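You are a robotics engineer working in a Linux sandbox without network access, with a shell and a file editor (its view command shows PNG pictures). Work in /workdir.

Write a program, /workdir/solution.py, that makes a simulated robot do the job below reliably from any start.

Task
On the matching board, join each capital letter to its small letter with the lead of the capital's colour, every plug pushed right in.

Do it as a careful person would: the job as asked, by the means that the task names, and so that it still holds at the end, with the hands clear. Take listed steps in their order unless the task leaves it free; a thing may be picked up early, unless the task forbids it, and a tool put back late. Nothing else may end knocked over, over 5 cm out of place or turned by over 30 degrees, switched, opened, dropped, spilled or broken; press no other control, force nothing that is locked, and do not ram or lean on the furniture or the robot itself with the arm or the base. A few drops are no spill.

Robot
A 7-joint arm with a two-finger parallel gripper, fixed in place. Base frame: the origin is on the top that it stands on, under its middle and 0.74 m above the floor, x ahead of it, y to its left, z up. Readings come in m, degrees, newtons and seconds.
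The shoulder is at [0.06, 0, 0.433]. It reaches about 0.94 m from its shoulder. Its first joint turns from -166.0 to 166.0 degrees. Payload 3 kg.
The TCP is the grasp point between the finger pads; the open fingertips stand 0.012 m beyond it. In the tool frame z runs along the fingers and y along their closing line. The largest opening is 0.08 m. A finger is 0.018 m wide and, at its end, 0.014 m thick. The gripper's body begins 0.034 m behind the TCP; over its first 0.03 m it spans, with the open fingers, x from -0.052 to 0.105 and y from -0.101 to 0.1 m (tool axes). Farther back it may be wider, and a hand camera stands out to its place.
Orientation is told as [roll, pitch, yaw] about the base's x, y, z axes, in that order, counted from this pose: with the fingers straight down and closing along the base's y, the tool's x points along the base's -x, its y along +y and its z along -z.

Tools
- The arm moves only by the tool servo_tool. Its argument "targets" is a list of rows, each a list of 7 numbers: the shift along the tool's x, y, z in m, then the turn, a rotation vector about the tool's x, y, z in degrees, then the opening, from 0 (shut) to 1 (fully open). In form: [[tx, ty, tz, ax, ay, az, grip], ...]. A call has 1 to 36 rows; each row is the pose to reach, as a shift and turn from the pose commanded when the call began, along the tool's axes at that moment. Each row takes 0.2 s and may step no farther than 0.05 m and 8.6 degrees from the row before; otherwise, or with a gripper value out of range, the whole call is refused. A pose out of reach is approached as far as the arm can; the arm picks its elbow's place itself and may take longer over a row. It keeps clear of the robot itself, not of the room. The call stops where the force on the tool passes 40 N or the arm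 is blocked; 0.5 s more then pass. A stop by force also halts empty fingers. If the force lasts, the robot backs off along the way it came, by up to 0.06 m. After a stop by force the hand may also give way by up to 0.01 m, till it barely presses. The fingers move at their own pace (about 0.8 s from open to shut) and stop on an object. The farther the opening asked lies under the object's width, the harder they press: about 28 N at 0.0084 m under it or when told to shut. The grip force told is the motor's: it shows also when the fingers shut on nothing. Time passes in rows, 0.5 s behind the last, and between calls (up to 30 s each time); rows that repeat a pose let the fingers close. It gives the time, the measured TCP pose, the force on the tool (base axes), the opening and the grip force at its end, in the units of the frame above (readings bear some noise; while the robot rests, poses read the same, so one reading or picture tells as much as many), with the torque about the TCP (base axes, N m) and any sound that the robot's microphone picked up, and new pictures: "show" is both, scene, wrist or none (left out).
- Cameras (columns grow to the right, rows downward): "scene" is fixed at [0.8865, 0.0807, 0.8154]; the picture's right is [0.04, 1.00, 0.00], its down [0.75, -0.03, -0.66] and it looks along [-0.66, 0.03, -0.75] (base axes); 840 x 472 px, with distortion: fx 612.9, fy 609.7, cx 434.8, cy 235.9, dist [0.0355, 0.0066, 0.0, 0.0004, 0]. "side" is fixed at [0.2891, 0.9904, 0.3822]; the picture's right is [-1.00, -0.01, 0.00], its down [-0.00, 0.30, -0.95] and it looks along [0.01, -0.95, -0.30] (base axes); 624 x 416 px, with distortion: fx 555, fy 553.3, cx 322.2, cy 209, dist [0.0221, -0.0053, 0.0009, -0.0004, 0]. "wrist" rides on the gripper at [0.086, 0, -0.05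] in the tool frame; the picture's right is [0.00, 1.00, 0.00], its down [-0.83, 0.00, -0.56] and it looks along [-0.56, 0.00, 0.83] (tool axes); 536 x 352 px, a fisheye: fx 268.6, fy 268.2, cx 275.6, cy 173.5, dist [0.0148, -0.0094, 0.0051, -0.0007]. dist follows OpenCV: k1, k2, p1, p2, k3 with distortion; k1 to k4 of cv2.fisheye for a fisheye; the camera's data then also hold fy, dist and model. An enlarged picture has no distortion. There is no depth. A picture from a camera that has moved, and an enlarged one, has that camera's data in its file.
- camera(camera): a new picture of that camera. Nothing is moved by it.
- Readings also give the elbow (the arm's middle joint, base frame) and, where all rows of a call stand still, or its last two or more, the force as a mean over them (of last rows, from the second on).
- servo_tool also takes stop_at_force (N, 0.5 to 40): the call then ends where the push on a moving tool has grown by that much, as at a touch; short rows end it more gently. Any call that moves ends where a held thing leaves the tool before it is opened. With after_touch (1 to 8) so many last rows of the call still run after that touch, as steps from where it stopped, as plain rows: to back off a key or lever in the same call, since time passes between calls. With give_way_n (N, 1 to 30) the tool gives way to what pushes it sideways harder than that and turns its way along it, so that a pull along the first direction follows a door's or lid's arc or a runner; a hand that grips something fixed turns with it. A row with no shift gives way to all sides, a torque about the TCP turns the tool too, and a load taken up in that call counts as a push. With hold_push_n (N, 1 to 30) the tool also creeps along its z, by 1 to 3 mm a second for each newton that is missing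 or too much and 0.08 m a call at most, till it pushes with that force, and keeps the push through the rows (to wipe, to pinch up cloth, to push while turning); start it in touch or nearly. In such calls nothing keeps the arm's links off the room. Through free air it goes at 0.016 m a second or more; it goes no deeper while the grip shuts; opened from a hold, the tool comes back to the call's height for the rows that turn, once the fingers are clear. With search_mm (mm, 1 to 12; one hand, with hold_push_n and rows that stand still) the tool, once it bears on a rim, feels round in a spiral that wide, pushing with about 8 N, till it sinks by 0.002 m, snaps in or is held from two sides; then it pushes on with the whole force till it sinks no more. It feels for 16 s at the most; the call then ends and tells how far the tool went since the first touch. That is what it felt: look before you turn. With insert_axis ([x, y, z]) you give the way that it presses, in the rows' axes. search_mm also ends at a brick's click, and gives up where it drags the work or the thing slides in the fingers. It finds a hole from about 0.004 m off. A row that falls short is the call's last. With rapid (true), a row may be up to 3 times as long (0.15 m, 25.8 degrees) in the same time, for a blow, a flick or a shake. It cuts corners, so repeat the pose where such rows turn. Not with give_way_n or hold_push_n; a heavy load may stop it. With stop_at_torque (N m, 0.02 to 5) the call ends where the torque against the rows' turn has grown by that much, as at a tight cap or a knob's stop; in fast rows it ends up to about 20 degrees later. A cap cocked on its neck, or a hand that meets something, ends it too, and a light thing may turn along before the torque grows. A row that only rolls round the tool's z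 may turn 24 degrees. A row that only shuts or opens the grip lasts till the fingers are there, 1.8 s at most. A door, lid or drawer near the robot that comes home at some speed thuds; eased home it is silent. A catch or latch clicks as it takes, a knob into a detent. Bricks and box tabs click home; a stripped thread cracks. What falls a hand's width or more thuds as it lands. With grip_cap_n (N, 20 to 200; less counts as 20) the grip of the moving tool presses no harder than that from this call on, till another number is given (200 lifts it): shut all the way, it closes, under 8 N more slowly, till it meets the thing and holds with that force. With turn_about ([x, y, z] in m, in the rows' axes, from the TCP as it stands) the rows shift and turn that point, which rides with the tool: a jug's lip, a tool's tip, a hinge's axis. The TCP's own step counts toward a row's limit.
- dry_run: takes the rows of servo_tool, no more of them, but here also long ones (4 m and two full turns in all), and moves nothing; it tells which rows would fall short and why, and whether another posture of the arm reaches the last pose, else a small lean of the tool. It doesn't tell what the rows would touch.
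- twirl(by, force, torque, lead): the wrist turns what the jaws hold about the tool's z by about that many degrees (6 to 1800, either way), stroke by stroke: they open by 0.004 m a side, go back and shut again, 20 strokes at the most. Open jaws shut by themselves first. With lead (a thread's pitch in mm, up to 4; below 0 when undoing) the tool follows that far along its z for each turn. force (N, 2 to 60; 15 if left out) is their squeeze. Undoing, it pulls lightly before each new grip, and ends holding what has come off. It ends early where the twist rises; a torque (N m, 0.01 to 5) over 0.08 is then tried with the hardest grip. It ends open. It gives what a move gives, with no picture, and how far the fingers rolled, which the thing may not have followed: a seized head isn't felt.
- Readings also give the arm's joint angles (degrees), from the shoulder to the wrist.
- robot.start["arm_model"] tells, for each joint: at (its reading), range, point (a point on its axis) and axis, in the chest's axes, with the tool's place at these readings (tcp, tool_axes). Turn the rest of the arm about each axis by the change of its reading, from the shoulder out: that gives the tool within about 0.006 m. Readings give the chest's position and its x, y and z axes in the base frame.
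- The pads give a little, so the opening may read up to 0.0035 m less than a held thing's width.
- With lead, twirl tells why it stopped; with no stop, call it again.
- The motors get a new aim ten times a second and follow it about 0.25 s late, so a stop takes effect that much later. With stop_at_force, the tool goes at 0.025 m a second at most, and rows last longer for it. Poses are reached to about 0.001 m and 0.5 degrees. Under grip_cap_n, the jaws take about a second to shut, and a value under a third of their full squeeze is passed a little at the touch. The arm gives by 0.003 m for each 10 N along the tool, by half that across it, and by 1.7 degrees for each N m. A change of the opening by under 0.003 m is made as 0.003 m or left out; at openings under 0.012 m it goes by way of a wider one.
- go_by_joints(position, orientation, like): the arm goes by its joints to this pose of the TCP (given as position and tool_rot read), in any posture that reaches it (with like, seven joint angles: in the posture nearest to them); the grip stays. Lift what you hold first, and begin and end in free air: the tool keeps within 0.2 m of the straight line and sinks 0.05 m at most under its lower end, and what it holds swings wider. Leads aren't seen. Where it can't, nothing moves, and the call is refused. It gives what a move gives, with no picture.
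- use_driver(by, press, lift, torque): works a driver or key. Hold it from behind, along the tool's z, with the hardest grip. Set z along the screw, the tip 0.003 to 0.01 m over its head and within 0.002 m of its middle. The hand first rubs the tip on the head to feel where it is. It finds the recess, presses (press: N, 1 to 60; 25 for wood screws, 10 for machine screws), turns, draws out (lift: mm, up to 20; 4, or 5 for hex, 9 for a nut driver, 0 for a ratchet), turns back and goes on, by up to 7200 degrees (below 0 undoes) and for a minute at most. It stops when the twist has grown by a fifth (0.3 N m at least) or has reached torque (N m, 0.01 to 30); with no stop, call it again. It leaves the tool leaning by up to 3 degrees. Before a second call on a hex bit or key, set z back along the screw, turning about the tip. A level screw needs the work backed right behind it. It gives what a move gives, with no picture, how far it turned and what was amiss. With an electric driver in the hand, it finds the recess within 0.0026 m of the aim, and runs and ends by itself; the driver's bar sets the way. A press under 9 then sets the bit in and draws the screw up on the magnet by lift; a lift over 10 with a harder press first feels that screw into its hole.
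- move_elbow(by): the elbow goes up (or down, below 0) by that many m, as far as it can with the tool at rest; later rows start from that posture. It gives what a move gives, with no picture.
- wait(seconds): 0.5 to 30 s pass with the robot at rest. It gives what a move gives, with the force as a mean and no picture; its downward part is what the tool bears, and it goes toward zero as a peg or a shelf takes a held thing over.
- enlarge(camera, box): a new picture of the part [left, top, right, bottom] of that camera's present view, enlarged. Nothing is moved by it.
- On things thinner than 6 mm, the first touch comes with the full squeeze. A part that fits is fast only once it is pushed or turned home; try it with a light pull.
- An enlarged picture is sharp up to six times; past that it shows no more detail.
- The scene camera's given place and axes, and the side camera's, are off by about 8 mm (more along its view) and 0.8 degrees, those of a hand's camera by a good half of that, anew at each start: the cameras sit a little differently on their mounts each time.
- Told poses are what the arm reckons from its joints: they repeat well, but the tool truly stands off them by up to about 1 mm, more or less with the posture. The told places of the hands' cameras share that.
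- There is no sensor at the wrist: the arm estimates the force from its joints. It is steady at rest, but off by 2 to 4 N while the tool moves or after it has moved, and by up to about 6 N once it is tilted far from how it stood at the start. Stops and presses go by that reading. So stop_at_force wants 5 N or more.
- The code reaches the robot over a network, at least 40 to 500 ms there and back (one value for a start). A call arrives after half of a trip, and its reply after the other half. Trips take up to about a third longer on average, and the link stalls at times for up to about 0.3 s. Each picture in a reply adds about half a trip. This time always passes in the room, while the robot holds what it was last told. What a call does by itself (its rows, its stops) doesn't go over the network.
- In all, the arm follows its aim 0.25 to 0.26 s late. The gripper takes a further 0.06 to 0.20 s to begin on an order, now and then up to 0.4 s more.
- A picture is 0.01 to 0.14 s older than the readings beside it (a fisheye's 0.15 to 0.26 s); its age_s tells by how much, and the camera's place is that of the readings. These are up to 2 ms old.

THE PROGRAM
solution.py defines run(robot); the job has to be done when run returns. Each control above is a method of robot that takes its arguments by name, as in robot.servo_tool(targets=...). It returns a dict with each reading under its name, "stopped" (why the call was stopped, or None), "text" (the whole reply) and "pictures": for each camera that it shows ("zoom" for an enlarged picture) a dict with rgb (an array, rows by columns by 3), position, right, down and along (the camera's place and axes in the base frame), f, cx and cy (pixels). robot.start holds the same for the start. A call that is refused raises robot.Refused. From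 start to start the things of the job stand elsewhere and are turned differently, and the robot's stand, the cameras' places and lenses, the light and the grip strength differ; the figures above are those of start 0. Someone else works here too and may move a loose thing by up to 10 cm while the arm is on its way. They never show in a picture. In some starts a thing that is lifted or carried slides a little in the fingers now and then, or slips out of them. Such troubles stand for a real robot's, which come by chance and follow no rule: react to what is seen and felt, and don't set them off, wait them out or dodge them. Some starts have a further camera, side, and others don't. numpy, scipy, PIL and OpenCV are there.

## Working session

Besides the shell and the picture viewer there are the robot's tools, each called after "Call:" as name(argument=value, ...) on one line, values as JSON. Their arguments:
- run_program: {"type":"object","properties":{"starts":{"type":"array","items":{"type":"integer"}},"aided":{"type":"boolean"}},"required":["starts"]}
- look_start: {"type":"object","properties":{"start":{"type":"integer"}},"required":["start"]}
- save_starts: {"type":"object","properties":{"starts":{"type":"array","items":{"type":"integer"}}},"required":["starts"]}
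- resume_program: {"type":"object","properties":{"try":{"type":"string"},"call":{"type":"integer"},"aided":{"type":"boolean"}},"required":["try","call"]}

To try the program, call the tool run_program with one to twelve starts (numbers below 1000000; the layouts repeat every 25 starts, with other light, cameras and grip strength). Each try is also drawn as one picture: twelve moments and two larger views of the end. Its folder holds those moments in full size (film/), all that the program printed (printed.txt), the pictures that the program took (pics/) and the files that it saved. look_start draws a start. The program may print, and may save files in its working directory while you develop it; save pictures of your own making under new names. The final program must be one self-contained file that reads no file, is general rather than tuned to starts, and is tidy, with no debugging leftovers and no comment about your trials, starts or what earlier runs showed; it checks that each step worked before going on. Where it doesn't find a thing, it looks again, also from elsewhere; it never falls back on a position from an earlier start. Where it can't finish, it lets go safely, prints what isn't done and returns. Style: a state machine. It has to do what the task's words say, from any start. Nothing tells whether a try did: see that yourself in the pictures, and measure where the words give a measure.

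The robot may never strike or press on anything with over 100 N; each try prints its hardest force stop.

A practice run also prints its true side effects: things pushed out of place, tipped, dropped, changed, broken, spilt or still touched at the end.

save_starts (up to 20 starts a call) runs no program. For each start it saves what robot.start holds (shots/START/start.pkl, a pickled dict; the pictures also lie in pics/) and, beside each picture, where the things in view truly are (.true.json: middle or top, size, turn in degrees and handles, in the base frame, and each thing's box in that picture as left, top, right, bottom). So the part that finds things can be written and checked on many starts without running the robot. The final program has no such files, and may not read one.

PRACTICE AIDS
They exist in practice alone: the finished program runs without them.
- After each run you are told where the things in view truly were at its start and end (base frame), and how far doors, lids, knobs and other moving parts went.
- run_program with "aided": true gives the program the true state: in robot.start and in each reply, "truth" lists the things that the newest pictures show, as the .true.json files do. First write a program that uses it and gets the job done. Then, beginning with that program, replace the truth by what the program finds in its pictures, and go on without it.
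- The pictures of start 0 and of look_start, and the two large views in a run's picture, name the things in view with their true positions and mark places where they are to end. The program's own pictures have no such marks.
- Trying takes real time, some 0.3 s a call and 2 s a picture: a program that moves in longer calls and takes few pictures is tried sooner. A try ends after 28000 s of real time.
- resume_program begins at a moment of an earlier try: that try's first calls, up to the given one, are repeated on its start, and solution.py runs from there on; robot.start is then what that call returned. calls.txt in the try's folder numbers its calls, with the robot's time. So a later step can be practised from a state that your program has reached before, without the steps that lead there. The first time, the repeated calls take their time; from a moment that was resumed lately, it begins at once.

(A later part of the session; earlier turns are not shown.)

```bash
cd /workdir; cat dev/parts/50_plugs.py; cat dev/parts/30_board.py dev/parts/40_print.py
```

```text
# ----------------------------------------------------------------------------- plugs

@dataclass
class Plug:
    lead: int
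    middle: np.ndarray      # of the barrel
    axis: np.ndarray        # toward the pin

    def at(self, back):
        """The point on the axis that lies this far behind the shoulder."""
        return self.middle + np.multiply.outer(BARREL / 2 - np.asarray(back), self.axis)

    @property
    def tip(self):
        return self.at(-PIN)

    @property
    def dip(self):
        return np.degrees(np.arcsin(-self.axis[2]))

    def nudged(self, change):
        return Plug(self.lead, self.middle + change[:3], unit(self.axis + np.cross(change[3:6], self.axis)))

    def seen_from(self, pose):
        return Plug(self.lead, pose.local(self.middle), self.axis @ pose.axes)

    def carried_by(self, pose):
        return Plug(self.lead, pose.at(self.middle), pose.axes @ self.axis)


def stencil():
    """Rows of (back, across, weight): where a plug shows its colour, and where it doesn't."""
    along = np.linspace(0.002, BARREL - 0.002, 7)
    groups = [(along, (-0.0038, 0.0, 0.0038), 0.75), (along, (-0.0085, 0.0085), -0.45),
              ((-0.0035, -0.007), (-0.003, 0.0, 0.003), -0.4),
              (BARREL + np.array([0.003, 0.007, 0.012]), (-0.001, 0.001), 0.25),
              (BARREL + np.array([0.005, 0.009]), (-0.006, 0.006), -0.2)]
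    return np.array([(back, across, weight / len(backs) / len(acrosses))
                     for backs, acrosses, weight in groups for back in backs for across in acrosses])


STENCIL = stencil()


def likeness(picture, mask, middles, axes):
    """From 0 to 1: how much the mask looks like a plug at each of these poses."""
    across = np.cross(axes, middles - picture.place)
    across /= np.linalg.norm(across, axis=1, keepdims=True)
    points = (middles[:, None] + axes[:, None] * (BARREL / 2 - STENCIL[:, :1]) + across[:, None] * STENCIL[:, 1:2])
    values = np.concatenate([picture.sample(points[k:k + 20000], mask) for k in range(0, len(points), 20000)])
    return values @ STENCIL[:, 2] * picture.shows(middles)


def spot_plugs(picture, mask, lead, board, tile):
    """The plugs that one picture shows, taken to lie flat on the table or the board, best first."""
    size = picture.place[2] / picture.f
    core = cv2.blur(mask, (max(int(0.007 / size), 1),) * 2)
    stride = max(int(0.0015 / size), 1)
    pixels = np.argwhere(core[::stride, ::stride] > 0.45)[:, ::-1] * stride
    raised = picture.on_level(pixels, BOARD_HEIGHT + PLUG_RADIUS)
    seeds = np.where(board.gap(raised)[:, None] < 0, raised, picture.on_level(pixels, PLUG_RADIUS))
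    off_tile = np.abs(board.local(picture.on_level(pixels, BOARD_HEIGHT))[:, :2] - tile) > TILE_HALF
    seeds = seeds[off_tile.any(1) & (np.abs(board.gap(seeds)) > 0.002)]
    if not len(seeds):
        return []
    turns = np.array([heading(angle) for angle in range(0, 360, 12)])
    middles, axes = np.repeat(seeds, len(turns), 0), np.tile(turns, (len(seeds), 1))
    scores = likeness(picture, mask, middles, axes)
    found = []
    while len(found) < 4 and scores.max() > 0.4:
        best = scores.argmax()
        found.append(Plug(lead, middles[best], axes[best]))
        scores[segment_gap(middles, *found[-1].at([-0.005, BARREL + RELIEF])) < 0.0075] = 0.0
    return found


def outline(plug, picture, swell=0.0):
    """Points on the plug's outline as the picture has it, and the way out of the plug at each."""
    across = unit(np.cross(plug.axis, plug.middle - picture.place))
    near = np.cross(plug.axis, across)
    reach = (picture.place - plug.middle) @ near
    backs = np.concatenate([np.linspace(0.0015, BARREL - 0.0015, 14), BARREL + np.array([0.003, 0.005, 0.007])])
    radii = np.where(backs < BARREL, PLUG_RADIUS, 0.004 - 0.125 * (backs - BARREL)) + swell
    points, normals = [], []
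    for side in (-1, 1):
        lean = np.clip(radii[:, None] / reach, -0.9, 0.9)
        points.append(plug.at(backs) + radii[:, None] * (side * across * np.sqrt(1 - lean ** 2) + near * lean))
        normals.append(np.tile(side * across, (len(backs), 1)))
    shares = np.array([-0.8, -0.65, -0.5, 0.5, 0.65, 0.8])[:, None]
    behind = np.sign((plug.at(0.0) - picture.place) @ plug.axis)
    points.append(plug.at(-swell) + 0.0054 * (shares * across + behind * np.sqrt(1 - shares ** 2) * near))
    normals.append(np.tile(plug.axis, (len(shares), 1)))
    return np.concatenate(points), np.concatenate(normals)


def edges_near(picture, mask, points, normals, reach):
    """Where the mask ends, nearest to each point along its normal: pixels, their normals, and which were found."""
    steps = np.linspace(-reach, reach, 41)
    probes = points[:, None] + normals[:, None] * steps[:, None]
    profile = picture.sample(probes, mask) - 0.5
    falls = (profile[:, :-1] > 0) & (profile[:, 1:] <= 0)
    k = np.where(falls, np.abs(steps[:-1]), np.inf).argmin(1)
    rows = np.arange(len(points))
    part = profile[rows, k] / np.maximum(profile[rows, k] - profile[rows, k + 1], 1e-6)
    pixels = picture.project(points + normals * (steps[k] + part * (steps[1] - steps[0]))[:, None])
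    out = picture.project(points + 0.001 * normals) - picture.project(points)
    return pixels, out / np.linalg.norm(out, axis=1, keepdims=True), falls.any(1) & picture.shows(points)


def fit_plug(plug, views, reaches=(0.004, 0.002, 0.001), doubt=lambda plug: []):
    """The pose whose outline fits the (picture, mask) views best, and the share of the outline that is met.

    doubt(plug) gives further errors, in standard deviations, for what the views leave open.
    """
    start, x = plug, np.zeros(7)
    for reach in reaches:
        edges = [edges_near(picture, mask, *outline(start.nudged(x), picture, x[6]), reach) for picture, mask in views]

        def misses(x):
            moved = start.nudged(x)
            return np.concatenate([((picture.project(outline(moved, picture, x[6])[0]) - pixels) * out).sum(1)
                                   * np.where(found, picture.pixel_size(start.middle), 0.0)
                                   for (picture, _), (pixels, out, found) in zip(views, edges)])

        def errors(x):
            scaled = misses(x) / (0.15 * reach)
            return np.concatenate([scaled / (1 + (scaled / 2) ** 2) ** 0.35, x[:3] / 0.02, x[3:6] / 0.5,
                                   [x[6] / 0.0002], doubt(start.nudged(x))])

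        x = least_squares(errors, x, x_scale=[0.001] * 3 + [0.05] * 3 + [0.001], max_nfev=12, ftol=1e-3).x
    found = np.concatenate([found for _, _, found in edges])
    return start.nudged(x), np.mean(found & (np.abs(misses(x)) < 0.0005))


def locate_plugs(views, lead, board, tile):
    """The lead's plugs that all these (picture, mask) views show, in space, plainest first."""
    found = []
    for picture, mask in views:
        for flat in spot_plugs(picture, mask, lead, board, tile):
            sight = unit(flat.middle - picture.place)
            if any(np.linalg.norm(np.cross(plug.middle - picture.place, sight)) < 0.006 for _, plug in found):
                continue
            side = unit(np.cross(flat.axis, sight))
            tries = [(flat.middle + sight * (z - flat.middle[2]) / sight[2], heading(azimuth(flat.axis), dip))
                     for z in np.arange(0.004, 0.09, 0.003) for dip in range(-30, 61, 10)]
            middles, axes = np.array(tries).transpose(1, 0, 2)
            axes = axes - np.outer(axes @ side, side)
            axes /= np.linalg.norm(axes, axis=1, keepdims=True)
            scores = np.mean([likeness(p, m, middles, axes) for p, m in views], axis=0)
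            best = (scores - 0.05 * np.abs(axes[:, 2]) - 1.5 * middles[:, 2]).argmax()
            plug, met = fit_plug(Plug(lead, middles[best], axes[best]), views)
            score = min(likeness(p, m, plug.middle[None], plug.axis[None])[0] for p, m in views)
            if met > 0.4 and score > 0.4 and plug.middle[2] > 0.0:
                found.append((score + met, plug))
    return [plug for _, plug in sorted(found, key=lambda entry: -entry[0])]


def rim(back, size, offsets, side=1):
    """Points on the near (or far) half of a ring round the plug: back, across, toward the eye, and their normal."""
    return np.array([(back, sign * off, side * np.sqrt(size ** 2 - off ** 2), 1.0, 0.0) for off in offsets for sign in (-1, 1)])


def flanks(backs, sizes):
    return np.array([(back, sign * size, 0.0, 0.0, sign) for back, size in zip(backs, sizes) for sign in (-1, 1)])


NEAR_RIM, FAR_RIM = (rim(0.0, FACE_RADIUS, np.linspace(0.0023, 0.0046, 8), side) for side in (1, -1))
RIM_AT_PIN, PIN_FOOT = (rim(0.0, size, np.linspace(0.0002, 0.0014, 4)) for size in (FACE_RADIUS, PIN_RADIUS))
BACK_RIM = rim(BARREL, FACE_RADIUS, [*np.linspace(0.0003, 0.0042, 6), *np.linspace(0.0045, 0.0049, 4)])
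FLANKS = flanks([*np.linspace(0.0015, 0.009, 7), 0.031, 0.033, 0.035], [PLUG_RADIUS] * 7 + [0.0036, 0.0034, 0.0031])


def find_held(guess, hand, view):
    """The plug between the fingers, near where it was last known to be; or None.

    It pivots toward the camera or away, which shows only in the bow of its rims and in its size.
    So each pivot is tried, with the slide, offset and distance that suit the picture's edges best.
    """
    picture, mask = view
    side, eye = hand.axes[:, 1], picture.place
    depth = np.cross(side, guess.axis)
    middles = np.array([guess.middle + slide * guess.axis + off * side
                        for slide in np.arange(-0.012, 0.0121, 0.0005) for off in np.arange(-0.003, 0.0031, 0.0005)])
    scores = likeness(picture, mask, middles, np.tile(guess.axis, (len(middles), 1)))
    if scores.max() < 0.5:
        return None
    start = middles[scores > scores.max() - 0.03].mean(0) + BARREL / 2 * guess.axis
    smooth = np.sqrt(cv2.GaussianBlur(picture.rgb, (0, 0), 0.7))
    slide, offset, distance, pivot, skew = range(5)

    def poses(x):
        shoulders = start + x[:, [slide]] * guess.axis + x[:, [offset]] * side
        axes = unit(guess.axis + np.tan(x[:, [pivot]]) * depth + x[:, [skew]] * side)
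        return shoulders + x[:, [distance]] * unit(shoulders - eye), axes

    def edge(shoulders, axes, rows):
        across = unit(np.cross(axes, shoulders - eye))
        points = shoulders[:, None] + rows[:, :3] @ np.stack([-axes, across, np.cross(axes, across)], 1)
        out = 0.00008 * rows[:, 3:] @ np.stack([axes, across], 1)
        return np.sqrt(np.linalg.norm(picture.sample(points + out, smooth) - picture.sample(points - out, smooth), axis=-1))

    def front(*pose):
        facing = ((eye - pose[0]) * pose[1]).sum(1, keepdims=True) > 0
        return (np.maximum(edge(*pose, NEAR_RIM), facing * edge(*pose, FAR_RIM)).mean(1)
                + 0.5 * np.where(facing, edge(*pose, PIN_FOOT), edge(*pose, RIM_AT_PIN)).mean(1))

    def body(*pose):
        strayed = (pose[0] - GRIP_BACK * pose[1] - guess.at(GRIP_BACK)) @ depth
        return edge(*pose, FLANKS).mean(1) + 0.9 * edge(*pose, BACK_RIM).mean(1) - 0.1 * np.log1p((strayed / 0.001) ** 2)

    x = np.zeros((101, 5))
    x[:, pivot] = np.linspace(-0.5, 0.5, len(x))
    for score, part, span, count in ((front, slide, 0.003, 61), (body, offset, 0.0008, 17), (body, distance, 0.012, 49),
                                     (body, skew, 0.04, 21), (body, offset, 0.0003, 13), (front, slide, 0.0001, 11),
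                                     (body, distance, 0.003, 31), (body, skew, 0.008, 9), (body, offset, 0.0001, 7),
                                     (body, distance, 0.0004, 9)):
        tries = np.repeat(x[:, None], count, 1)
        tries[:, :, part] += np.linspace(-span, span, count)
        x = tries[np.arange(len(x)), score(*poses(tries.reshape(-1, 5))).reshape(len(x), count).argmax(1)]
    shoulders, axes = poses(x)
    best = ndimage.gaussian_filter1d(front(shoulders, axes) + body(shoulders, axes), 0.8).argmax()
    return Plug(guess.lead, shoulders[best] - BARREL / 2 * axes[best], axes[best])


def standing_height(board, index, view):
    """How far the shoulder of the plug in a socket stands over the board; None if no plug is seen to stand there.

    It is told by where the barrel ends and its sleeve begins, as the foot may stand on a tile of its own colour.
    """
    picture, mask = view
    up, foot = board.axes[:, 2], board.socket(index)
    across = unit(np.cross(up, picture.place - foot))
    step, sight = 0.00025, unit(picture.place - foot - BARREL * up)
    heights, offsets = np.arange(0.008, 0.06, step), np.arange(-32, 33) * step
    strip = picture.sample(foot + heights[:, None, None] * up + offsets[:, None] * across, mask)
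    past = heights[:, None] - BARREL - 0.0025 * abs(sight @ up) / np.linalg.norm(np.cross(sight, up))
    best = 0.0, None
    for height, offset in product(np.arange(-0.002, PIN, step), np.arange(-6, 7) * step):
        over, out = past - height, np.abs(offsets - offset)
        flank, below, above = (out > 0.0043) & (out < 0.0055), (over < 0) & (over > -0.007), (over > 0) & (over < 0.007)
        score = min(strip[below & flank].mean(), strip[above & (out < 0.002)].mean()) - strip[above & flank].mean()
        best = max(best, (score, height), key=lambda entry: entry[0])
    return best[1] if best[0] > 0.3 else None

# ----------------------------------------------------------------------------- the board

class Board(Frame):
    def socket(self, index):
        return self.at(SOCKETS[index])

    def gap(self, points):
        """How far points lie outside the board's outline, seen from above."""
        return box_gap(self.local(points)[..., :2], BOARD_MIDDLE, BOARD_HALF)

    def face(self, picture, middle, half, step):
        """A part of the print, upright and to scale."""
        u, v = np.meshgrid(np.arange(-half[0], half[0] + step / 2, step), np.arange(half[1], -half[1] - step / 2, -step))
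        return picture.sample(self.at(np.stack([middle[0] + u, middle[1] + v, 0 * u], -1)))


def spot_board(picture):
    """The board's rough place: a row of four vivid tiles beside a row of white ones."""
    grid = Grid((0.05, -0.8), (0.75, 0.8), 0.004)
    points = grid.points(BOARD_HEIGHT)
    seen = picture.shows(points)
    rgb = picture.sample(points)
    colour = chroma(rgb)
    light = rgb.sum(-1)
    warm = seen & (colour[..., 1] > 0.12)
    if warm.sum() < 500:
        return None
    wood = np.median(colour[warm], axis=0)
    along = np.clip(colour @ wood / (wood @ wood), 0.0, 1.15)
    vivid = np.clip(np.linalg.norm(colour - along[..., None] * wood, axis=-1) / 0.1, 0, 1) * seen
    white = np.clip(1.6 - 2 * along, 0, 1) * (1 - vivid) * (light > 0.9 * np.median(light[warm])) * seen
    vivid, white = (cv2.GaussianBlur(m.astype(np.float32), (0, 0), 3.0) for m in (vivid, white))
    best = (0.0, None)
    for yaw in range(0, 360, 3):
        u, v = heading(yaw)[:2] / grid.step, heading(yaw + 90)[:2] / grid.step
        tiles = np.array([shifted(vivid, c * u + 0.04 * v) for c in COLUMNS])
        paper = np.array([shifted(white, c * u - 0.04 * v) for c in COLUMNS])
        score = (tiles.min(0) + tiles.mean(0)) * (paper.min(0) + paper.mean(0)) / 4
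        row, column = np.unravel_index(score.argmax(), score.shape)
        if score[row, column] > best[0]:
            best = (score[row, column], Board(grid.point(row, column, BOARD_HEIGHT), turned(np.radians(yaw) * UP)))
    return best[1] if best[0] > 0.12 else None


def find_disc(picture, board, index, reach):
    """The middle of a socket's dark disc, in the board's axes, or None if it isn't plain to see."""
    middle = SOCKETS[index][:2].copy()
    if not picture.shows(board.socket(index)):
        return None
    step = 0.0004
    value = board.face(picture, middle, [reach + 0.012] * 2, step).max(-1)
    radius = np.hypot(*np.meshgrid(*[np.arange(-29, 30) * step] * 2))
    ring = ((radius > 0.0035) & (radius < 0.0072)).astype(np.float32)
    around = ((radius > 0.009) & (radius < 0.0115)).astype(np.float32)
    match = cv2.matchTemplate(np.log(value + 20), around / around.sum() - ring / ring.sum(), cv2.TM_CCORR)
    row, column = np.unravel_index(match.argmax(), match.shape)
    if match[row, column] < 0.2:
        return None
    middle += np.array([column - (match.shape[1] - 1) / 2, (match.shape[0] - 1) / 2 - row]) * step
    angles = np.radians(np.arange(0, 360, 5))
    spokes = np.column_stack([np.cos(angles), np.sin(angles)])
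    radii = np.arange(-0.003, 0.00301, 0.0001) + DISC_RADIUS
    for _ in range(2):
        flat = middle + spokes[:, None] * radii[:, None]
        points = board.at(np.concatenate([flat, 0 * flat[..., :1]], -1))
        profile = picture.sample(points).max(-1)
        dark, light = np.median(profile[:, :12], axis=1), np.median(profile[:, -12:], axis=1)
        share = np.clip((profile - dark[:, None]) / np.maximum(light - dark, 1)[:, None], 0, 1)
        edge = radii[-1] + 0.00005 - share.sum(1) * 0.0001
        usable = (light > 1.3 * dark + 5) & (dark < 1.3 * np.percentile(dark, 30) + 10) & picture.shows(points).all(1)
        terms = np.column_stack([spokes, np.ones(len(spokes))])
        good = usable
        for limit in (0.0012, 0.0006, 0.0004, 0.0003):
            if good.sum() < 0.55 * len(spokes):
                return None
            circle = np.linalg.lstsq(terms[good], edge[good], rcond=None)[0]
            good = usable & (np.abs(terms @ circle - edge) < limit)
        middle += circle[:2]
    return np.append(middle, 0.0) if abs(circle[2] - DISC_RADIUS) < 0.001 else None


def sight_sockets(picture, board, indices, reach):
    """(picture, socket, pixel) for each of these sockets that the picture shows."""
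    found = [(i, find_disc(picture, board, i, reach)) for i in indices]
    return [(picture, i, picture.project(board.at(disc))) for i, disc in found if disc is not None]


def sighting_errors(sightings, board):
    """How far, in mm across the view, the sockets are seen from where this board has them."""
    return np.array([(picture.project(board.socket(i)) - pixel) * picture.pixel_size(board.socket(i)) * 1000
                     for picture, i, pixel in sightings])


def fit_board(sightings, board, slack=0.01):
    """The board's pose that fits the sightings best; it may move by about slack."""
    def errors(change):
        moved = board.nudged(change)
        tipped = moved.axes[:2, 2] / 0.01
        lifted = (moved.place[2] - BOARD_HEIGHT) / 0.002
        return np.concatenate([sighting_errors(sightings, moved).ravel() / 0.1, tipped, [lifted],
                               change[:2] / slack, [change[5] * 0.1 / slack]])

    return board.nudged(least_squares(errors, np.zeros(6), loss='soft_l1', f_scale=2.0, x_scale=0.001).x)


def calibrate(sightings, board):
    """The hand camera's error on its mount, and the board's pose, from views on all sides."""
    pictures = {picture for picture, _, _ in sightings}

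    def errors(x):
        for picture in pictures:
            picture.remount(x[6:])
        moved = board.nudged(x[:6])
        return np.concatenate([sighting_errors(sightings, moved).ravel() / 0.3, x[6:9] / 0.006, x[9:] / 0.012,
                               [(moved.place[2] - BOARD_HEIGHT) / 0.002]])

    x = least_squares(errors, np.zeros(12), loss='soft_l1', f_scale=2.0, x_scale=0.001).x
    errors(x)
    return x[6:], board.nudged(x[:6])


# ----------------------------------------------------------------------------- letters and colours

def glyph(ink):
    """A letter's largest blot, cut to its outline and scaled to a square, as a unit vector."""
    count, labels, stats, _ = cv2.connectedComponentsWithStats(ink.astype(np.uint8))
    if count < 2:
        return np.zeros(24 * 24)
    biggest = 1 + stats[1:, cv2.CC_STAT_AREA].argmax()
    left, top, width, height = stats[biggest, :4]
    blot = (labels[top:top + height, left:left + width] == biggest).astype(np.float32)
    scaled = cv2.GaussianBlur(cv2.resize(blot, (24, 24), interpolation=cv2.INTER_AREA), (0, 0), 1.2).ravel()
    return unit(scaled - scaled.mean())


def model_glyph(letter):
    canvas = np.zeros((160, 160), np.uint8)
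    cv2.putText(canvas, letter, (30, 120), cv2.FONT_HERSHEY_SIMPLEX, 4, 1, 15)
    return glyph(canvas)


def read_row(pictures, board, sockets, letters):
    """The socket, among those of one row, that each of the letters is printed beside."""
    likeness = np.zeros((len(letters), len(sockets)))
    for picture in pictures:
        for k, index in enumerate(sockets):
            middle = SOCKETS[index][:2] + [0.0, np.sign(SOCKETS[index][1]) * 0.028]
            patch = board.face(picture, middle, [0.019, 0.0185], 0.0005)
            border = np.concatenate([patch[:, :3], patch[:, -3:]], 1).reshape(-1, 3)
            contrast = np.linalg.norm(patch - np.median(border, axis=0), axis=-1)
            seen = glyph(contrast > 0.5 * np.percentile(contrast, 95))
            likeness[:, k] += [seen @ model_glyph(letter) for letter in letters]
    return [sockets[k] for k in linear_sum_assignment(-likeness)[1]]


class Palette:
    """The capitals' colours, by which the leads are told from each other and from the table."""

    def __init__(self, pictures, board, capitals):
        patches = [[board.face(picture, SOCKETS[index][:2] + [side, 0.0], [0.004, 0.006], 0.001)
                    for picture in pictures for side in (-0.018, 0.018)] for index in capitals]
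        self.colours = np.median(chroma(np.array(patches)).reshape(len(capitals), -1, 2), axis=1)
        self.wood = np.median([wood_colour(picture) for picture in pictures], axis=0)

    def share(self, rgb, lead):
        """From 0 to 1: how much each pixel has this lead's colour rather than any other."""
        own = self.colours[lead]
        others = np.vstack([np.delete(self.colours, lead, 0), self.wood, [0.0, 0.0], [0.0, 0.0]])
        toward = (own - others) / ((own - others) ** 2).sum(1, keepdims=True)
        glare = np.clip((rgb.sum(-1) - rgb.max(-1) - rgb.min(-1) - 225.0) / 30.0, 0.0, 1.0)     # bleaches a colour
        progress = ((1.0 + 0.6 * glare[..., None]) * chroma(rgb) @ toward.T - (others * toward).sum(1)).min(-1)
        return np.clip(2.0 * progress - 0.4, 0.0, 1.0).astype(np.float32)

    def tiles_fit(self, picture, board, capitals):
        """Whether the picture shows the capitals' tiles where this board has them."""
        shares = []
        for lead, index in enumerate(capitals):
            corners = board.at([[SOCKETS[index][0] + u, v, 0.0] for u in (-0.021, 0.021) for v in (0.016, 0.066)])
            shares += list(self.share(picture.sample(corners[None])[0], lead)[picture.shows(corners)])
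        return len(shares) >= 3 and np.mean(np.array(shares) > 0.4) > 0.65

    def mask(self, picture, lead):
        if lead not in picture.masks:
            picture.masks[lead] = self.share(cv2.GaussianBlur(picture.rgb, (0, 0), 0.7), lead)
        return picture.masks[lead]


def wood_colour(picture):
    colour = chroma(picture.rgb[::4, ::4]).reshape(-1, 2)
    warm = (colour[:, 1] > 0.09) & (colour[:, 1] < 0.27) & (colour[:, 0] > 0.0)
    return np.median(colour[warm], axis=0) if warm.sum() > 100 else np.array([0.07, 0.14])
```

View /workdir/v/a.jpg

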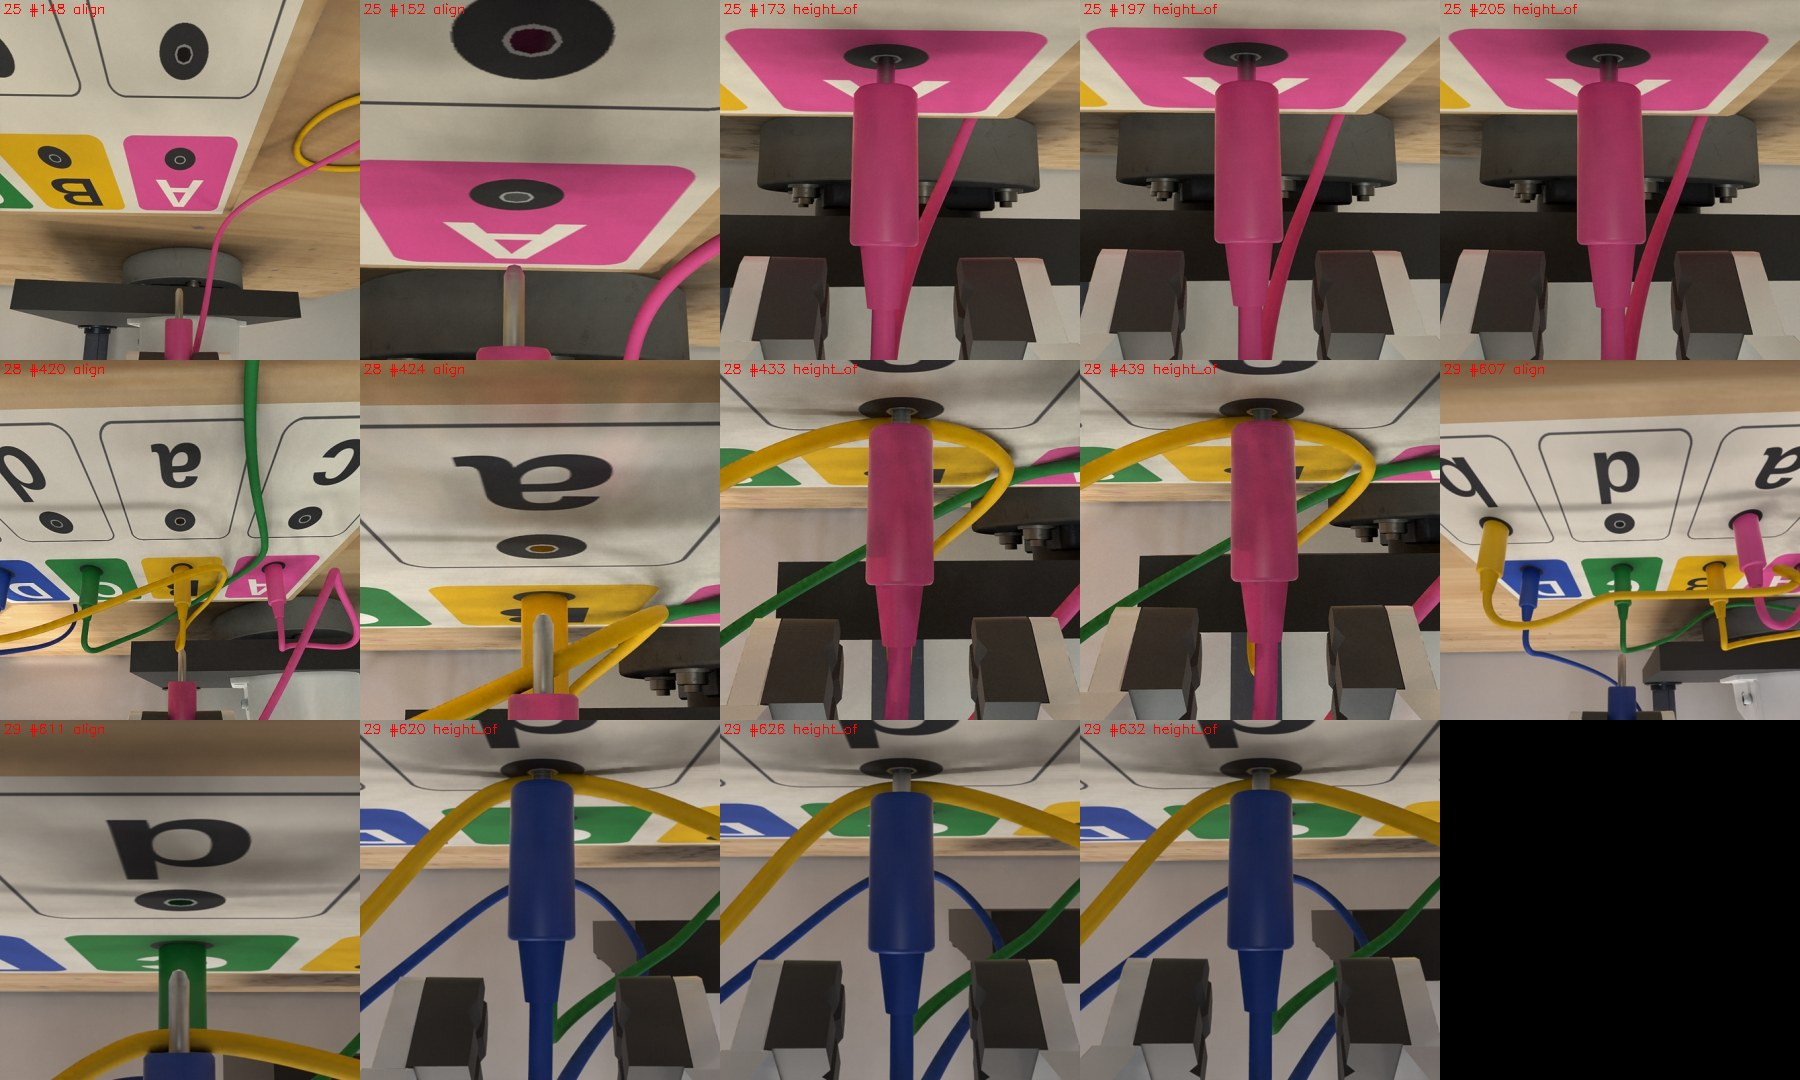

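```bash
cd /workdir; cat dev/brief.sh; ls runs | tail -12; cd dev; ./brief.sh 022_start25 022_start27 022_start28 022_start29 022_start31 022_start35 2>&1 | cut -c1-260
```

```text
#!/bin/sh
# one line a plug
for r in "$@"; do echo "== $r"; python3 - $r <<'PY'
import re,sys
out=[]
for l in open('/workdir/runs/%s/trace.txt'%sys.argv[1]):
    l=l.rstrip(); s=l.strip()
    m=re.match(r'#(\d+) t(\d+) (\w+) ?(.*)',l)
    if m:
        st=m.group(3)
        if st=='seek': out.append('\n#%s t%s %s:'%(m.group(1),m.group(2),m.group(4)))
        elif st not in('grasp','carry','align','enter','push','release','leave','survey','study'): out.append('[#%s %s]'%(m.group(1),st.upper()))
    elif s.startswith('near'): out.append('n%d'%s.count('('))
    elif s.startswith('grasp cost'):
        w=s.split(); out.append('g%s/l%s%s%s'%(w[2],w[6],'/CORD'*('CORD' in s),'/NONE'*('None' in s)))
    elif s.startswith('held'):
        w=s.split(); m=re.search(r'tilt (\S+) true (\S+)',s); out.append(w[2]+('' if w[1]=='True' else '(unseen)'))
    elif s.startswith('turn'): out.append('T'+s.split()[1])
    elif s.startswith('stands'): out.append('st'+s.split()[1])
    elif s.startswith('tip'): pass
    elif s.startswith('#'):
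        h=re.search(r'heard ([a-z, ]+)',s)
        if h: out.append('<%s>'%h.group(1).strip())
        if 'SHORT' in s: out.append('SHORT'+s.split()[0])
        if 'JUMP' in s: out.append('JUMP')
        if 'STOP' in s and 'dF' not in s: out.append('!!'+s[:70])
    else: out.append('{'+s[:110]+'}')
print(' '.join(out))
PY
done
019_start1
020_start1
021_start0
021_start1
021_start6
021_start9
022_start25
022_start27
022_start28
022_start29
022_start31
022_start35
== 022_start25
{board [0.335  0.1623 0.0397] 98.3 table [-0.2    -0.455   0.5625  0.645 ]} 
#17 t31 blue>D: n2 g0.2/l50 a46.2 T0 a41.0 a41.0 [#51 WITHDRAW] a41.0 [#55 WITHDRAW] a39.9 <snap> st0.0 
#74 t135 green>C: n2 g0.1/l50 a49.0 T0 a43.3 a40.4 <snap> st-0.25 
#121 t224 pink>A: n2 g2.8/l50 a49.3 T0 a49.9 a48.7 [#157 WITHDRAW] a48.2 [#163 WITHDRAW] a48.2 st11.0 [#173 PRESS] st13.25 [#181 PRESS] st12.25 [#189 PRESS] st6.75 [#197 PRESS] st6.75 {under y<p} 
#212 t372 yellow>B: n2 g0.0/l50 a48.4 {drawn [ 0.09 -0.28  0.04]} T0 a47.3 a45.5 <snap> st-0.5 {under p<y g<b} 
#262 t476 yellow>b: n1 g4.4/l-15 a-2.6 [#283 RELAY] [#289 LET_GO] [#290 BACK_OFF] {under g<b} 
#295 t539 yellow>b: n1 g4.4/l-15 a11.7 [#316 RELAY] [#322 LET_GO] [#323 BACK_OFF] {under b<g} 
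#328 t604 pink>a: n1 g1.0/l50 a49.6 T0 a49.6 a48.5 <snap> st-0.25 {under p<y b<g} 
#372 t683 green>c: n0 n1 g1.9/l50 a48.8 T0 a49.9 a48.8 <snap> st-0.5 {under p<y} 
#423 t778 blue>d: n0 n1 g0.7/l50 a49.1 T0 a47.4 a48.5 <snap> st-0.25 {under p<y} 
#473 t870 yellow>b: n1 g4.4/l-15 a-3.0 [#493 RELAY] [#500 LET_GO] [#501 BACK_OFF] 
#506 t938 yellow>b: n1 {LIMIT} {real 1612 seated [0, 1, 2, 3, 4, 5, 6] {('press', 0): 5, ('seek', 7): 4}}
== 022_start27
{board [0.2968 0.1491 0.041 ] 85.1 table [-0.2   -0.46   0.565  0.655]} {under p<y} 
#18 t31 blue>D: n2 g0.0/l50 a47.5 T0 a45.8 a46.4 [#53 WITHDRAW] a45.2 <snap> st0.0 {under p<y} 
#71 t120 green>C: n2 g0.0/l50 a49.0 T0 a48.4 a48.4 <snap> st-0.75 {under p<y} 
#118 t204 yellow>B: n2 g0.6/l50 a48.7 {drawn [ 0.06 -0.23  0.04]} T0 a45.2 {cord at [-0.0031  0.0011] [-0.9428  0.3334]} [#150 SWEEP] a50.4 a48.7 <snap> st0.0 
#176 t314 pink>A: n2 g7.7/l35 {descend False dz 0.0042} [#192 BACK_OFF] {under y<p} 
#196 t346 pink>A: n2 g7.4/l-30 {descend False dz 0.0037} [#213 BACK_OFF] {under y<p} 
#218 t388 pink>A: n2 g7.5/l0 {descend False dz 0.0044} [#236 BACK_OFF] {under y<p} 
#241 t431 pink>A: n2 {LIMIT} {real 726 seated [1, 2, 3] {('seek', 0): 4}}
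== 022_start28
{board [0.2487 0.2198 0.0406] 78.1 table [-0.2   -0.41   0.515  0.65 ]} {under p<y} 
#17 t34 blue>D: n2 g0.0/l50 a45.0 T0 a43.9 a43.9 <snap> st-0.25 {under p<y} 
#61 t118 green>C: n2 g0.6/l50 a49.2 T0 a49.8 a49.2 <snap> st-0.25 {under y<p} 
#109 t205 pink>A: n2 g7.3/l35 [#128 RELAY] {drawn [ 0.1  -0.28  0.04]} [#138 LET_GO] [#139 BACK_OFF] {under p<y} 
#145 t284 yellow>B: n2 g5.2/l35 a38.5 [#165 RELAY] {drawn [0.3  0.05 0.04]} [#169 LET_GO] [#170 BACK_OFF] {under y<p} 
#175 t353 pink>A: n2 g1.0/l50 {descend True dz 0.0026} a49.4 {drawn [ 0.28 -0.11  0.04]} T0 a49.9 a48.8 <snap> st-0.25 
#229 t463 yellow>B: n1 g0.0/l50 a47.3 T0 a47.3 {cord at [-0.0053  0.0028] [-0.8849  0.4658]} [#258 SWEEP] a47.3 a45.5 [#275 WITHDRAW] a43.8 [#281 WITHDRAW] a43.8 st5.25 [#292 PRESS] <snap> st0.0 
#304 t590 yellow>b: n1 g4.2/l20 a21.9 T0 a29.4 a28.8 [#337 WITHDRAW] a27.7 [#342 WITHDRAW] a19.6 st8.5 [#354 PRESS] <snap> !!#357 STOP 13: the force on the tool passed its limit at 40 N (the hear st1.0 
#367 t695 pink>a: n1 g1.2/l50 a49.9 [#387 RELAY] [#387 LET_GO] [#388 BACK_OFF] 
#393 t742 pink>a: n1 g1.3/l50 a49.5 T0 a46.7 a46.1 st4.0 [#433 PRESS] <snap> st3.5 
#445 t830 green>c: n1 g4.7/l-30 a-10.9 [#466 RELAY] [#473 LET_GO] [#474 BACK_OFF] 
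#480 t908 green>c: n1 g4.2/l0 a16.6 T0 a14.4 [#508 RELAY] [#514 LET_GO] [#515 BACK_OFF] 
#520 t995 blue>d: n0 n1 g0.3/l50 a49.6 T0 a49.6 a49.6 [#560 WITHDRAW] a50.2 st3.25 [#569 PRESS] st5.0 [#575 PRESS] <snap> st-0.5 
#589 t1112 green>c: n1 g4.5/l-15 a-12.6 [#612 RELAY] !!#617 STOP 7: the arm was blocked (arm near the robot's body); the [0.0 [#617 LET_GO] [#618 BACK_OFF] SHORT#619 SHORT#620 JUMP 
#624 t1183 green>c: n1 {LIMIT} {real 2246 seated [0, 1, 2, 3, 5, 6, 7] {('seek', 0): 2, ('seek', 1): 2, ('seek', 5): 2, ('seek', 4): 4, ('pres}
== 022_start29
{board [0.2961 0.2227 0.04  ] 90.0 table [-0.2   -0.41   0.515  0.65 ]} 
#19 t32 blue>D: n2 g1.3/l50 a45.4 T0 a45.4 a43.6 <snap> st-0.25 {under y<p} 
#66 t116 green>C: n2 g0.0/l50 a48.6 T0 a45.1 a46.3 <snap> st-0.25 {under y<p} 
#110 t199 pink>A: n2 g6.1/l35 [#129 RELAY] {drawn [-0.16 -0.25  0.04]} [#138 LET_GO] [#139 BACK_OFF] {under y<p} 
#143 t274 pink>A: n2 g2.4/l50 a52.9 {drawn [ 0.2  -0.13  0.04]} T0 a48.9 a48.3 <snap> st0.0 
#189 t368 yellow>B: n2 g7.3/l0/CORD [#208 RELAY] [#214 LET_GO] [#215 BACK_OFF] 
#220 t432 yellow>B: n2 g0.0/l50 a48.7 T0 a39.5 a36.1 [#255 WITHDRAW] a37.2 [#261 WITHDRAW] a43.0 [#268 WITHDRAW] a44.1 [#275 WITHDRAW] a44.1 [#282 WITHDRAW] a44.1 [#284 RELAY] [#290 LET_GO] [#291 BACK_OFF] {under y<p} 
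#295 t565 yellow>B: n1 g0.1/l50 a54.8 {drawn [0.17 0.17 0.04]} T0 a47.9 a47.9 <snap> st-0.5 
#346 t671 yellow>b: n1 g4.7/l20 [#365 RELAY] [#370 LET_GO] [#371 BACK_OFF] {under y<p} 
#375 t725 pink>a: n1 g0.8/l50 a48.0 T0 a48.5 a46.2 <snap> st0.0 {under y<p} 
#423 t804 yellow>b: n1 g2.2/l50 a46.3 T0 a45.7 a46.3 <snap> st-0.25 
#461 t874 green>c: n1 g0.0/l50 a49.6 T0 a46.7 a47.3 [#497 WITHDRAW] a46.7 [#503 WITHDRAW] a45.6 [#509 WITHDRAW] a45.0 [#515 WITHDRAW] a45.0 [#521 WITHDRAW] a50.7 [#523 RELAY] [#530 LET_GO] [#531 BACK_OFF] {under b<g} 
#536 t1004 green>c: n1 g1.2/l50 a49.4 T10 a43.7 a43.1 <snap> st0.0 
#582 t1088 blue>d: n1 g0.6/l50 a51.1 T0 a49.3 a49.3 st3.0 [#620 PRESS] st5.5 [#626 PRESS] <snap> st5.25 [#639 INSPECT] [#639 FINISH] {real 2251 seated [0, 1, 2, 3, 4, 5, 6, 7] {('seek', 0): 2, ('seek', 1): 3, ('seek', 7): 2, ('seek', 4): 2, ('p}
== 022_start31
{board [ 0.2989 -0.2042  0.0394] 91.2 table [-0.2   -0.655  0.515  0.445]} {under g<y} 
#19 t34 blue>D: n2 g1.1/l50 a46.6 T0 a46.0 a45.4 <snap> st6.75 {under g<y} 
#68 t127 pink>A: n2 g1.4/l50 a49.5 T0 a50.7 a50.1 <snap> st-0.25 {under g<y} 
#116 t226 yellow>B: n2 g7.8/l0/CORD [#132 RELAY] {drawn [-0.23  0.08  0.04]} [#143 LET_GO] [#144 BACK_OFF] 
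#149 t310 yellow>B: n1 g7.1/l0/CORD [#164 RELAY] {drawn [-0.13 -0.2   0.04]} [#174 LET_GO] [#175 BACK_OFF] 
#180 t385 yellow>B: n0 n2 g0.0/l20/NONE [#195 BACK_OFF] 
#200 t422 green>C: n2 g1.2/l50 a50.3 T0 a49.1 a49.7 <snap> st-0.5 {under g<b} 
#245 t514 yellow>B: n2 {LIMIT} {real 871 seated [0, 2, 3] {('seek', 1): 4}}
== 022_start35
{board [ 0.2946 -0.2113  0.0412] 85.8 table [-0.2   -0.66   0.515  0.445]} {under y<g} 
#18 t33 blue>D: n2 g1.9/l50 a49.2 T0 a49.8 a48.6 <snap> st-0.25 {under y<g} 
#67 t118 green>C: n2 g1.9/l50 a49.0 T0 a49.0 a49.0 <snap> st-0.5 
#112 t204 pink>A: n2 g2.1/l50 a49.5 T0 [#140 REGAIN_BOARD] T0 a23.2 [#149 RELAY] [#156 LET_GO] [#157 BACK_OFF] 
#162 t317 pink>A: n2 g0.0/l50 a67.0 T0 a61.8 a61.8 <snap> st0.0 
#206 t400 yellow>B: n2 g0.1/l50 a48.7 T0 a47.6 a47.6 [#240 WITHDRAW] a48.7 <snap> st0.0 
#258 t493 yellow>b: n1 g1.3/l50 a49.6 T-5 a50.2 a47.9 [#293 WITHDRAW] a47.9 [#298 WITHDRAW] a47.9 st4.5 [#308 PRESS] <snap> !!#311 STOP 10: the force on the tool passed its limit at 43 N (the hear st-0.25 
#321 t596 pink>a: n1 g0.0/l50 a49.8 T-5 a49.2 a49.2 <snap> st-0.5 
#368 t678 green>c: n1 g0.4/l50 a49.5 T-5 a46.1 a46.1 <snap> st-0.5 
#417 t761 blue>d: n1 g0.5/l50 a48.5 [#437 RELAY] [#437 LET_GO] [#438 BACK_OFF] 
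#443 t807 blue>d: n1 g1.2/l50 a50.4 T0 a51.6 a51.6 [#479 WITHDRAW] a51.6 [#485 WITHDRAW] a51.0 [#491 WITHDRAW] a51.0 [#497 WITHDRAW] a51.0 [#504 WITHDRAW] a51.0 [#506 RELAY] [#514 LET_GO] [#515 BACK_OFF] 
#520 t943 blue>d: n1 g0.0/l50 a49.1 T0 a48.5 a48.5 <snap> st-0.75 [#565 INSPECT] [#565 FINISH] {real 1761 seated [0, 1, 2, 3, 4, 5, 6, 7] {('seek', 0): 2, ('seek', 6): 3}}
```

```bash
cd /workdir/runs; awk '/^#121 /,/^#212 /' 022_start25/trace.txt | cut -c1-170; echo; awk '/^#461 /,/^#536 /' 022_start29/trace.txt | cut -c1-170
```

```text
#121 t224 seek pink>A
     near (p [ 0.24  -0.142  0.005] az-58 dip-3) (p [ 0.275 -0.12   0.004] az-57 dip0) +2
#126 t232 grasp 
     grasp cost 2.8 yaw -261 lean 50 open 0.032 -> (p [ 0.275 -0.12   0.004] az-57 dip1) [   1   30   -7  158 -112   49   12]
     held True a49.3 grip[-5.3  0.4  8.8] tilt 90.8 true 90 gap 0.011
#141 t260 carry 
     turn 0 [  27   17  -14  148    8   57 -184]
#147 t282 align 
     held True a49.9 grip[-5.3  0.5  8.8] tilt 0.8 true 0 gap 0.011
#152 t287 enter 
     held True a48.7 grip[-5.3  0.5  8.9] tilt 1.3 true 1 gap 0.011
     tip [ 0.1 -0.1 -2.5]
#157 t294 withdraw 
#158 t295 enter 
     held True a48.2 grip[-5.3  0.5  8.9] tilt 0.9 true 0 gap 0.011
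     #163 STOP 8: dF as much as was aske [0.3316, 0.0612, 0.0803] F [-0.7, 0.1, 2.6]
     tip [-0.   2.6 -0.2]
#163 t301 withdraw 
#164 t303 enter 
     held True a48.2 grip[-5.3  0.5  8.8] tilt 0.1 true 1 gap 0.011
     tip [ 0.6 -1.8 -2.8]
#169 t310 push 
     #170 STOP 8: dF as much as was aske [0.3366, 0.0626, 0.0724] F [-0.5, -1.9, 2.6]
     tip [ 0.8 -2.6 -7.8]
#170 t312 release 
     stands 11.0 [0.326, 0.061, 0.059]
#173 t316 press 
     #178 STOP 7: dF as much as was aske [0.3265, 0.0606, 0.0956] F [-0.6, -1.5, 5.4]
#178 t323 release 
     stands 13.25 [0.326, 0.061, 0.059]
#181 t326 press 
     #186 STOP 8: dF as much as was aske [0.3258, 0.0609, 0.0971] F [-1.6, -1.6, 9.0]
#186 t333 release 
     stands 12.25 [0.326, 0.061, 0.059]
#189 t337 press 
     #194 STOP 8: dF as much as was aske [0.3258, 0.0596, 0.0965] F [-0.7, -2.8, 7.1]
#194 t344 release 
     stands 6.75 [0.326, 0.06, 0.059]
#197 t348 press 
     #202 STOP 8: dF as much as was aske [0.327, 0.0599, 0.0904] F [-0.5, -1.6, 5.9]
#202 t354 release 
     stands 6.75 [0.326, 0.06, 0.059]
#205 t358 leave 
     under y<p
#212 t372 seek yellow>B

#461 t874 seek green>c
     near (g [0.079 0.395 0.005] az153 dip2) +1
#466 t882 grasp 
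     grasp cost 0.0 yaw -27 lean 50 open 0.023 -> (g [0.079 0.395 0.006] az153 dip1) [ 59  34  11 142  92  44   5]
     held True a49.6 grip[-6.3  0.6  7.2] tilt 90.5 true 90 gap 0.0109
#482 t908 carry 
     turn 0 [  67   25  -44  145   34   62 -190]
#487 t924 align 
     held True a46.7 grip[-6.2  0.4  7.3] tilt 3.2 true 0 gap 0.0109
#492 t929 enter 
     held True a47.3 grip[-6.4  0.5  7.4] tilt 0.8 true 3 gap 0.0109
     tip [-0.4 -0.1 -2.7]
#497 t936 withdraw 
#498 t938 enter 
     held True a46.7 grip[-6.4  0.5  7.3] tilt 0.4 true 1 gap 0.0109
     tip [-0.1  1.3 -2.8]
#503 t944 withdraw 
#504 t946 enter 
     held True a45.6 grip[-6.6  0.5  7.3] tilt 1.4 true 1 gap 0.0109
     #509 STOP 8: dF as much as was aske [0.3322, 0.1243, 0.0783] F [2.2, 1.9, 1.6]
     tip [-0.  -1.8 -0.1]
#509 t951 withdraw 
#510 t953 enter 
     held True a45.0 grip[-6.5  0.5  7.2] tilt 0.5 true 1 gap 0.0109
     #515 STOP 8: dF as much as was aske [0.3262, 0.125, 0.0783] F [0.4, 1.6, 1.5]
     tip [-0.   3.6 -0.5]
#515 t958 withdraw 
#516 t960 enter 
     held True a45.0 grip[-6.5  0.6  7.2] tilt 0.1 true 1 gap 0.0109
     tip [-0.2 -1.  -2. ]
#521 t966 withdraw 
#522 t968 enter 
     held True a50.7 grip[-7.8  0.6  7.8] tilt 5.8 true 1 gap 0.0109
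     tip [-0.6  3.7 11.4]
#523 t968 relay 
     #530 STOP 10: dF as much as was ask [0.0636, 0.4079, 0.015] F [-0.4, 2.0, 1.8]
#530 t994 let_go 
#531 t995 back_off 
     under b<g
#536 t1004 seek green>c
```

```bash
cd /workdir/runs; awk '/^#443 /,/^#520 /' 022_start35/trace.txt | cut -c1-170; grep -h -A3 ' enter' 022_start*/trace.txt | grep -E 'tip' | awk '{print}' | tr -d '\n' | sed 's/  */ /g' | cut -c1-3000
```

```text
#443 t807 seek blue>d
     near (b [0.343 0.107 0.005] az54 dip2) +0
#448 t814 grasp 
     grasp cost 1.2 yaw -102 lean 50 open 0.032 -> (b [0.343 0.106 0.006] az54 dip2) [ -8  30   7 156 106  48  -9]
     held True a50.4 grip[-6.9  0.1  6.4] tilt 89.5 true 88 gap 0.0108
#463 t839 carry 
     turn 0 [  11   24  -35  143   -1   54 -203]
#469 t857 align 
     held True a51.6 grip[-7.   0.   6.4] tilt 1.3 true 1 gap 0.0108
#474 t862 enter 
     held True a51.6 grip[-7.   0.   6.4] tilt 0.5 true 0 gap 0.0108
     tip [-0.   0.7 -2.8]
#479 t869 withdraw 
#480 t871 enter 
     held True a51.6 grip[-7.   0.   6.4] tilt 0.2 true 0 gap 0.0108
     tip [-0.2  1.5 -2.5]
#485 t877 withdraw 
#486 t879 enter 
     held True a51.0 grip[-6.9  0.1  6.3] tilt 0.8 true 1 gap 0.0108
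     #491 STOP 8: dF as much as was aske [0.3377, -0.1834, 0.0781] F [-0.7, -0.1, 1.3]
     tip [ 0.3 -2.5 -0.5]
#491 t884 withdraw 
#492 t886 enter 
     held True a51.0 grip[-7.   0.   6.4] tilt 0.3 true 0 gap 0.0108
     #497 STOP 8: dF as much as was aske [0.3323, -0.183, 0.078] F [1.1, 0.5, 0.7]
     tip [ 0.4  3.1 -0.7]
#497 t892 withdraw 
#498 t894 enter 
     held True a51.0 grip[-7.   0.1  6.3] tilt 0.4 true 0 gap 0.0108
     #503 STOP 10: dF as much as was ask [0.3361, -0.1836, 0.0778] F [-0.7, -1.6, 0.0]
     #504 STOP 6: dF as much as was aske [0.3361, -0.1834, 0.0778] F [0.1, -0.8, 1.7]
     tip [ 0.2 -1.1 -0.8]
#504 t902 withdraw 
#505 t903 enter 
     held True a51.0 grip[-7.   0.1  6.3] tilt 0.1 true 0 gap 0.0108
     tip [ 0.1 -0.7 12.3]
#506 t903 relay 
     #514 STOP 10: dF as much as was ask [0.3001, 0.1142, 0.0154] F [-2.4, 0.0, 1.5]
#514 t932 let_go 
#515 t934 back_off 
#520 t943 seek blue>d
 tip [-0.2 -0.1 -2.8] tip [ 0. 1.6 -0.5] tip [-0.1 -1.3 -4.4] tip [ 0.2 -0.4 -3.1] tip [ 0.1 -0.1 -2.5] tip [-0. 2.6 -0.2] tip [ 0.6 -1.8 -2.8] tip [-0.4 -0.9 -3.7] tip [-0. -0.5 -3.4] tip [-0. -0.2 -2.8] tip [ 0. -0.4 -2.9] tip [-0.3 0.5 0.2] tip [-0.8 1.1 -4.4] tip [-0.2 0.1 -4.7] tip [ 0.1 -0.3 -3.1] tip [-0.1 -0.1 -3.1] tip [-0.1 0.5 -3.2] tip [ 0. 0.5 -4.7] tip [ 0.4 -0.5 -2.5] tip [ 0.8 1.6 -0.5] tip [ 0.9 -1.8 -3.7] tip [ 0.3 -0.6 -0.4] tip [ 0.2 1.7 -0.3] tip [ 0. -0.2 -3.8] tip [-0.1 -0.3 -3.4] tip [ 0. 0.2 -2.8] tip [-0.4 1.3 -2.9] tip [-0.2 -0.6 -3.6] tip [-0.3 0.5 -5. ] tip [ 0.4 -0.3 -2.9] tip [-0.7 -0.2 0. ] tip [-0.2 1.6 -0.2] tip [-0.2 -1.5 12.4] tip [ 0.2 -0.2 -3.3] tip [ 0.1 -0.5 -4.6] tip [ 0.2 -0.2 -3.3] tip [-0.4 -0.1 -2.7] tip [-0.1 1.3 -2.8] tip [-0. -1.8 -0.1] tip [-0. 3.6 -0.5] tip [-0.2 -1. -2. ] tip [-0.6 3.7 11.4] tip [-0.2 0. -3.1] tip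 [ 0.4 -0.2 -3. ] tip [ 0.5 -0.5 -4.6] tip [ 0.1 -0.3 -2.9] tip [-0.4 0.7 -3.1] tip [-0.5 -0.3 -3.3] tip [-0.1 0.3 -3.9] tip [-0.1 0.4 -3.4] tip [-0.1 -0.2 -2.6] tip [-0.1 0.9 -3.7] tip [-0.1 -0.5 -2.7] tip [-0. -1. -3.5] tip [-0.1 0.3 -2.9] tip [ 0.3 1. -4.3] tip [-0. 0.7 -2.8] tip [-0.2 1.5 -2.5] tip [ 0.3 -2.5 -0.5] tip [ 0.4 3.1 -0.7] tip [ 0.1 -0.7 12.3] tip [-0.2 0.6 -4.7]
```

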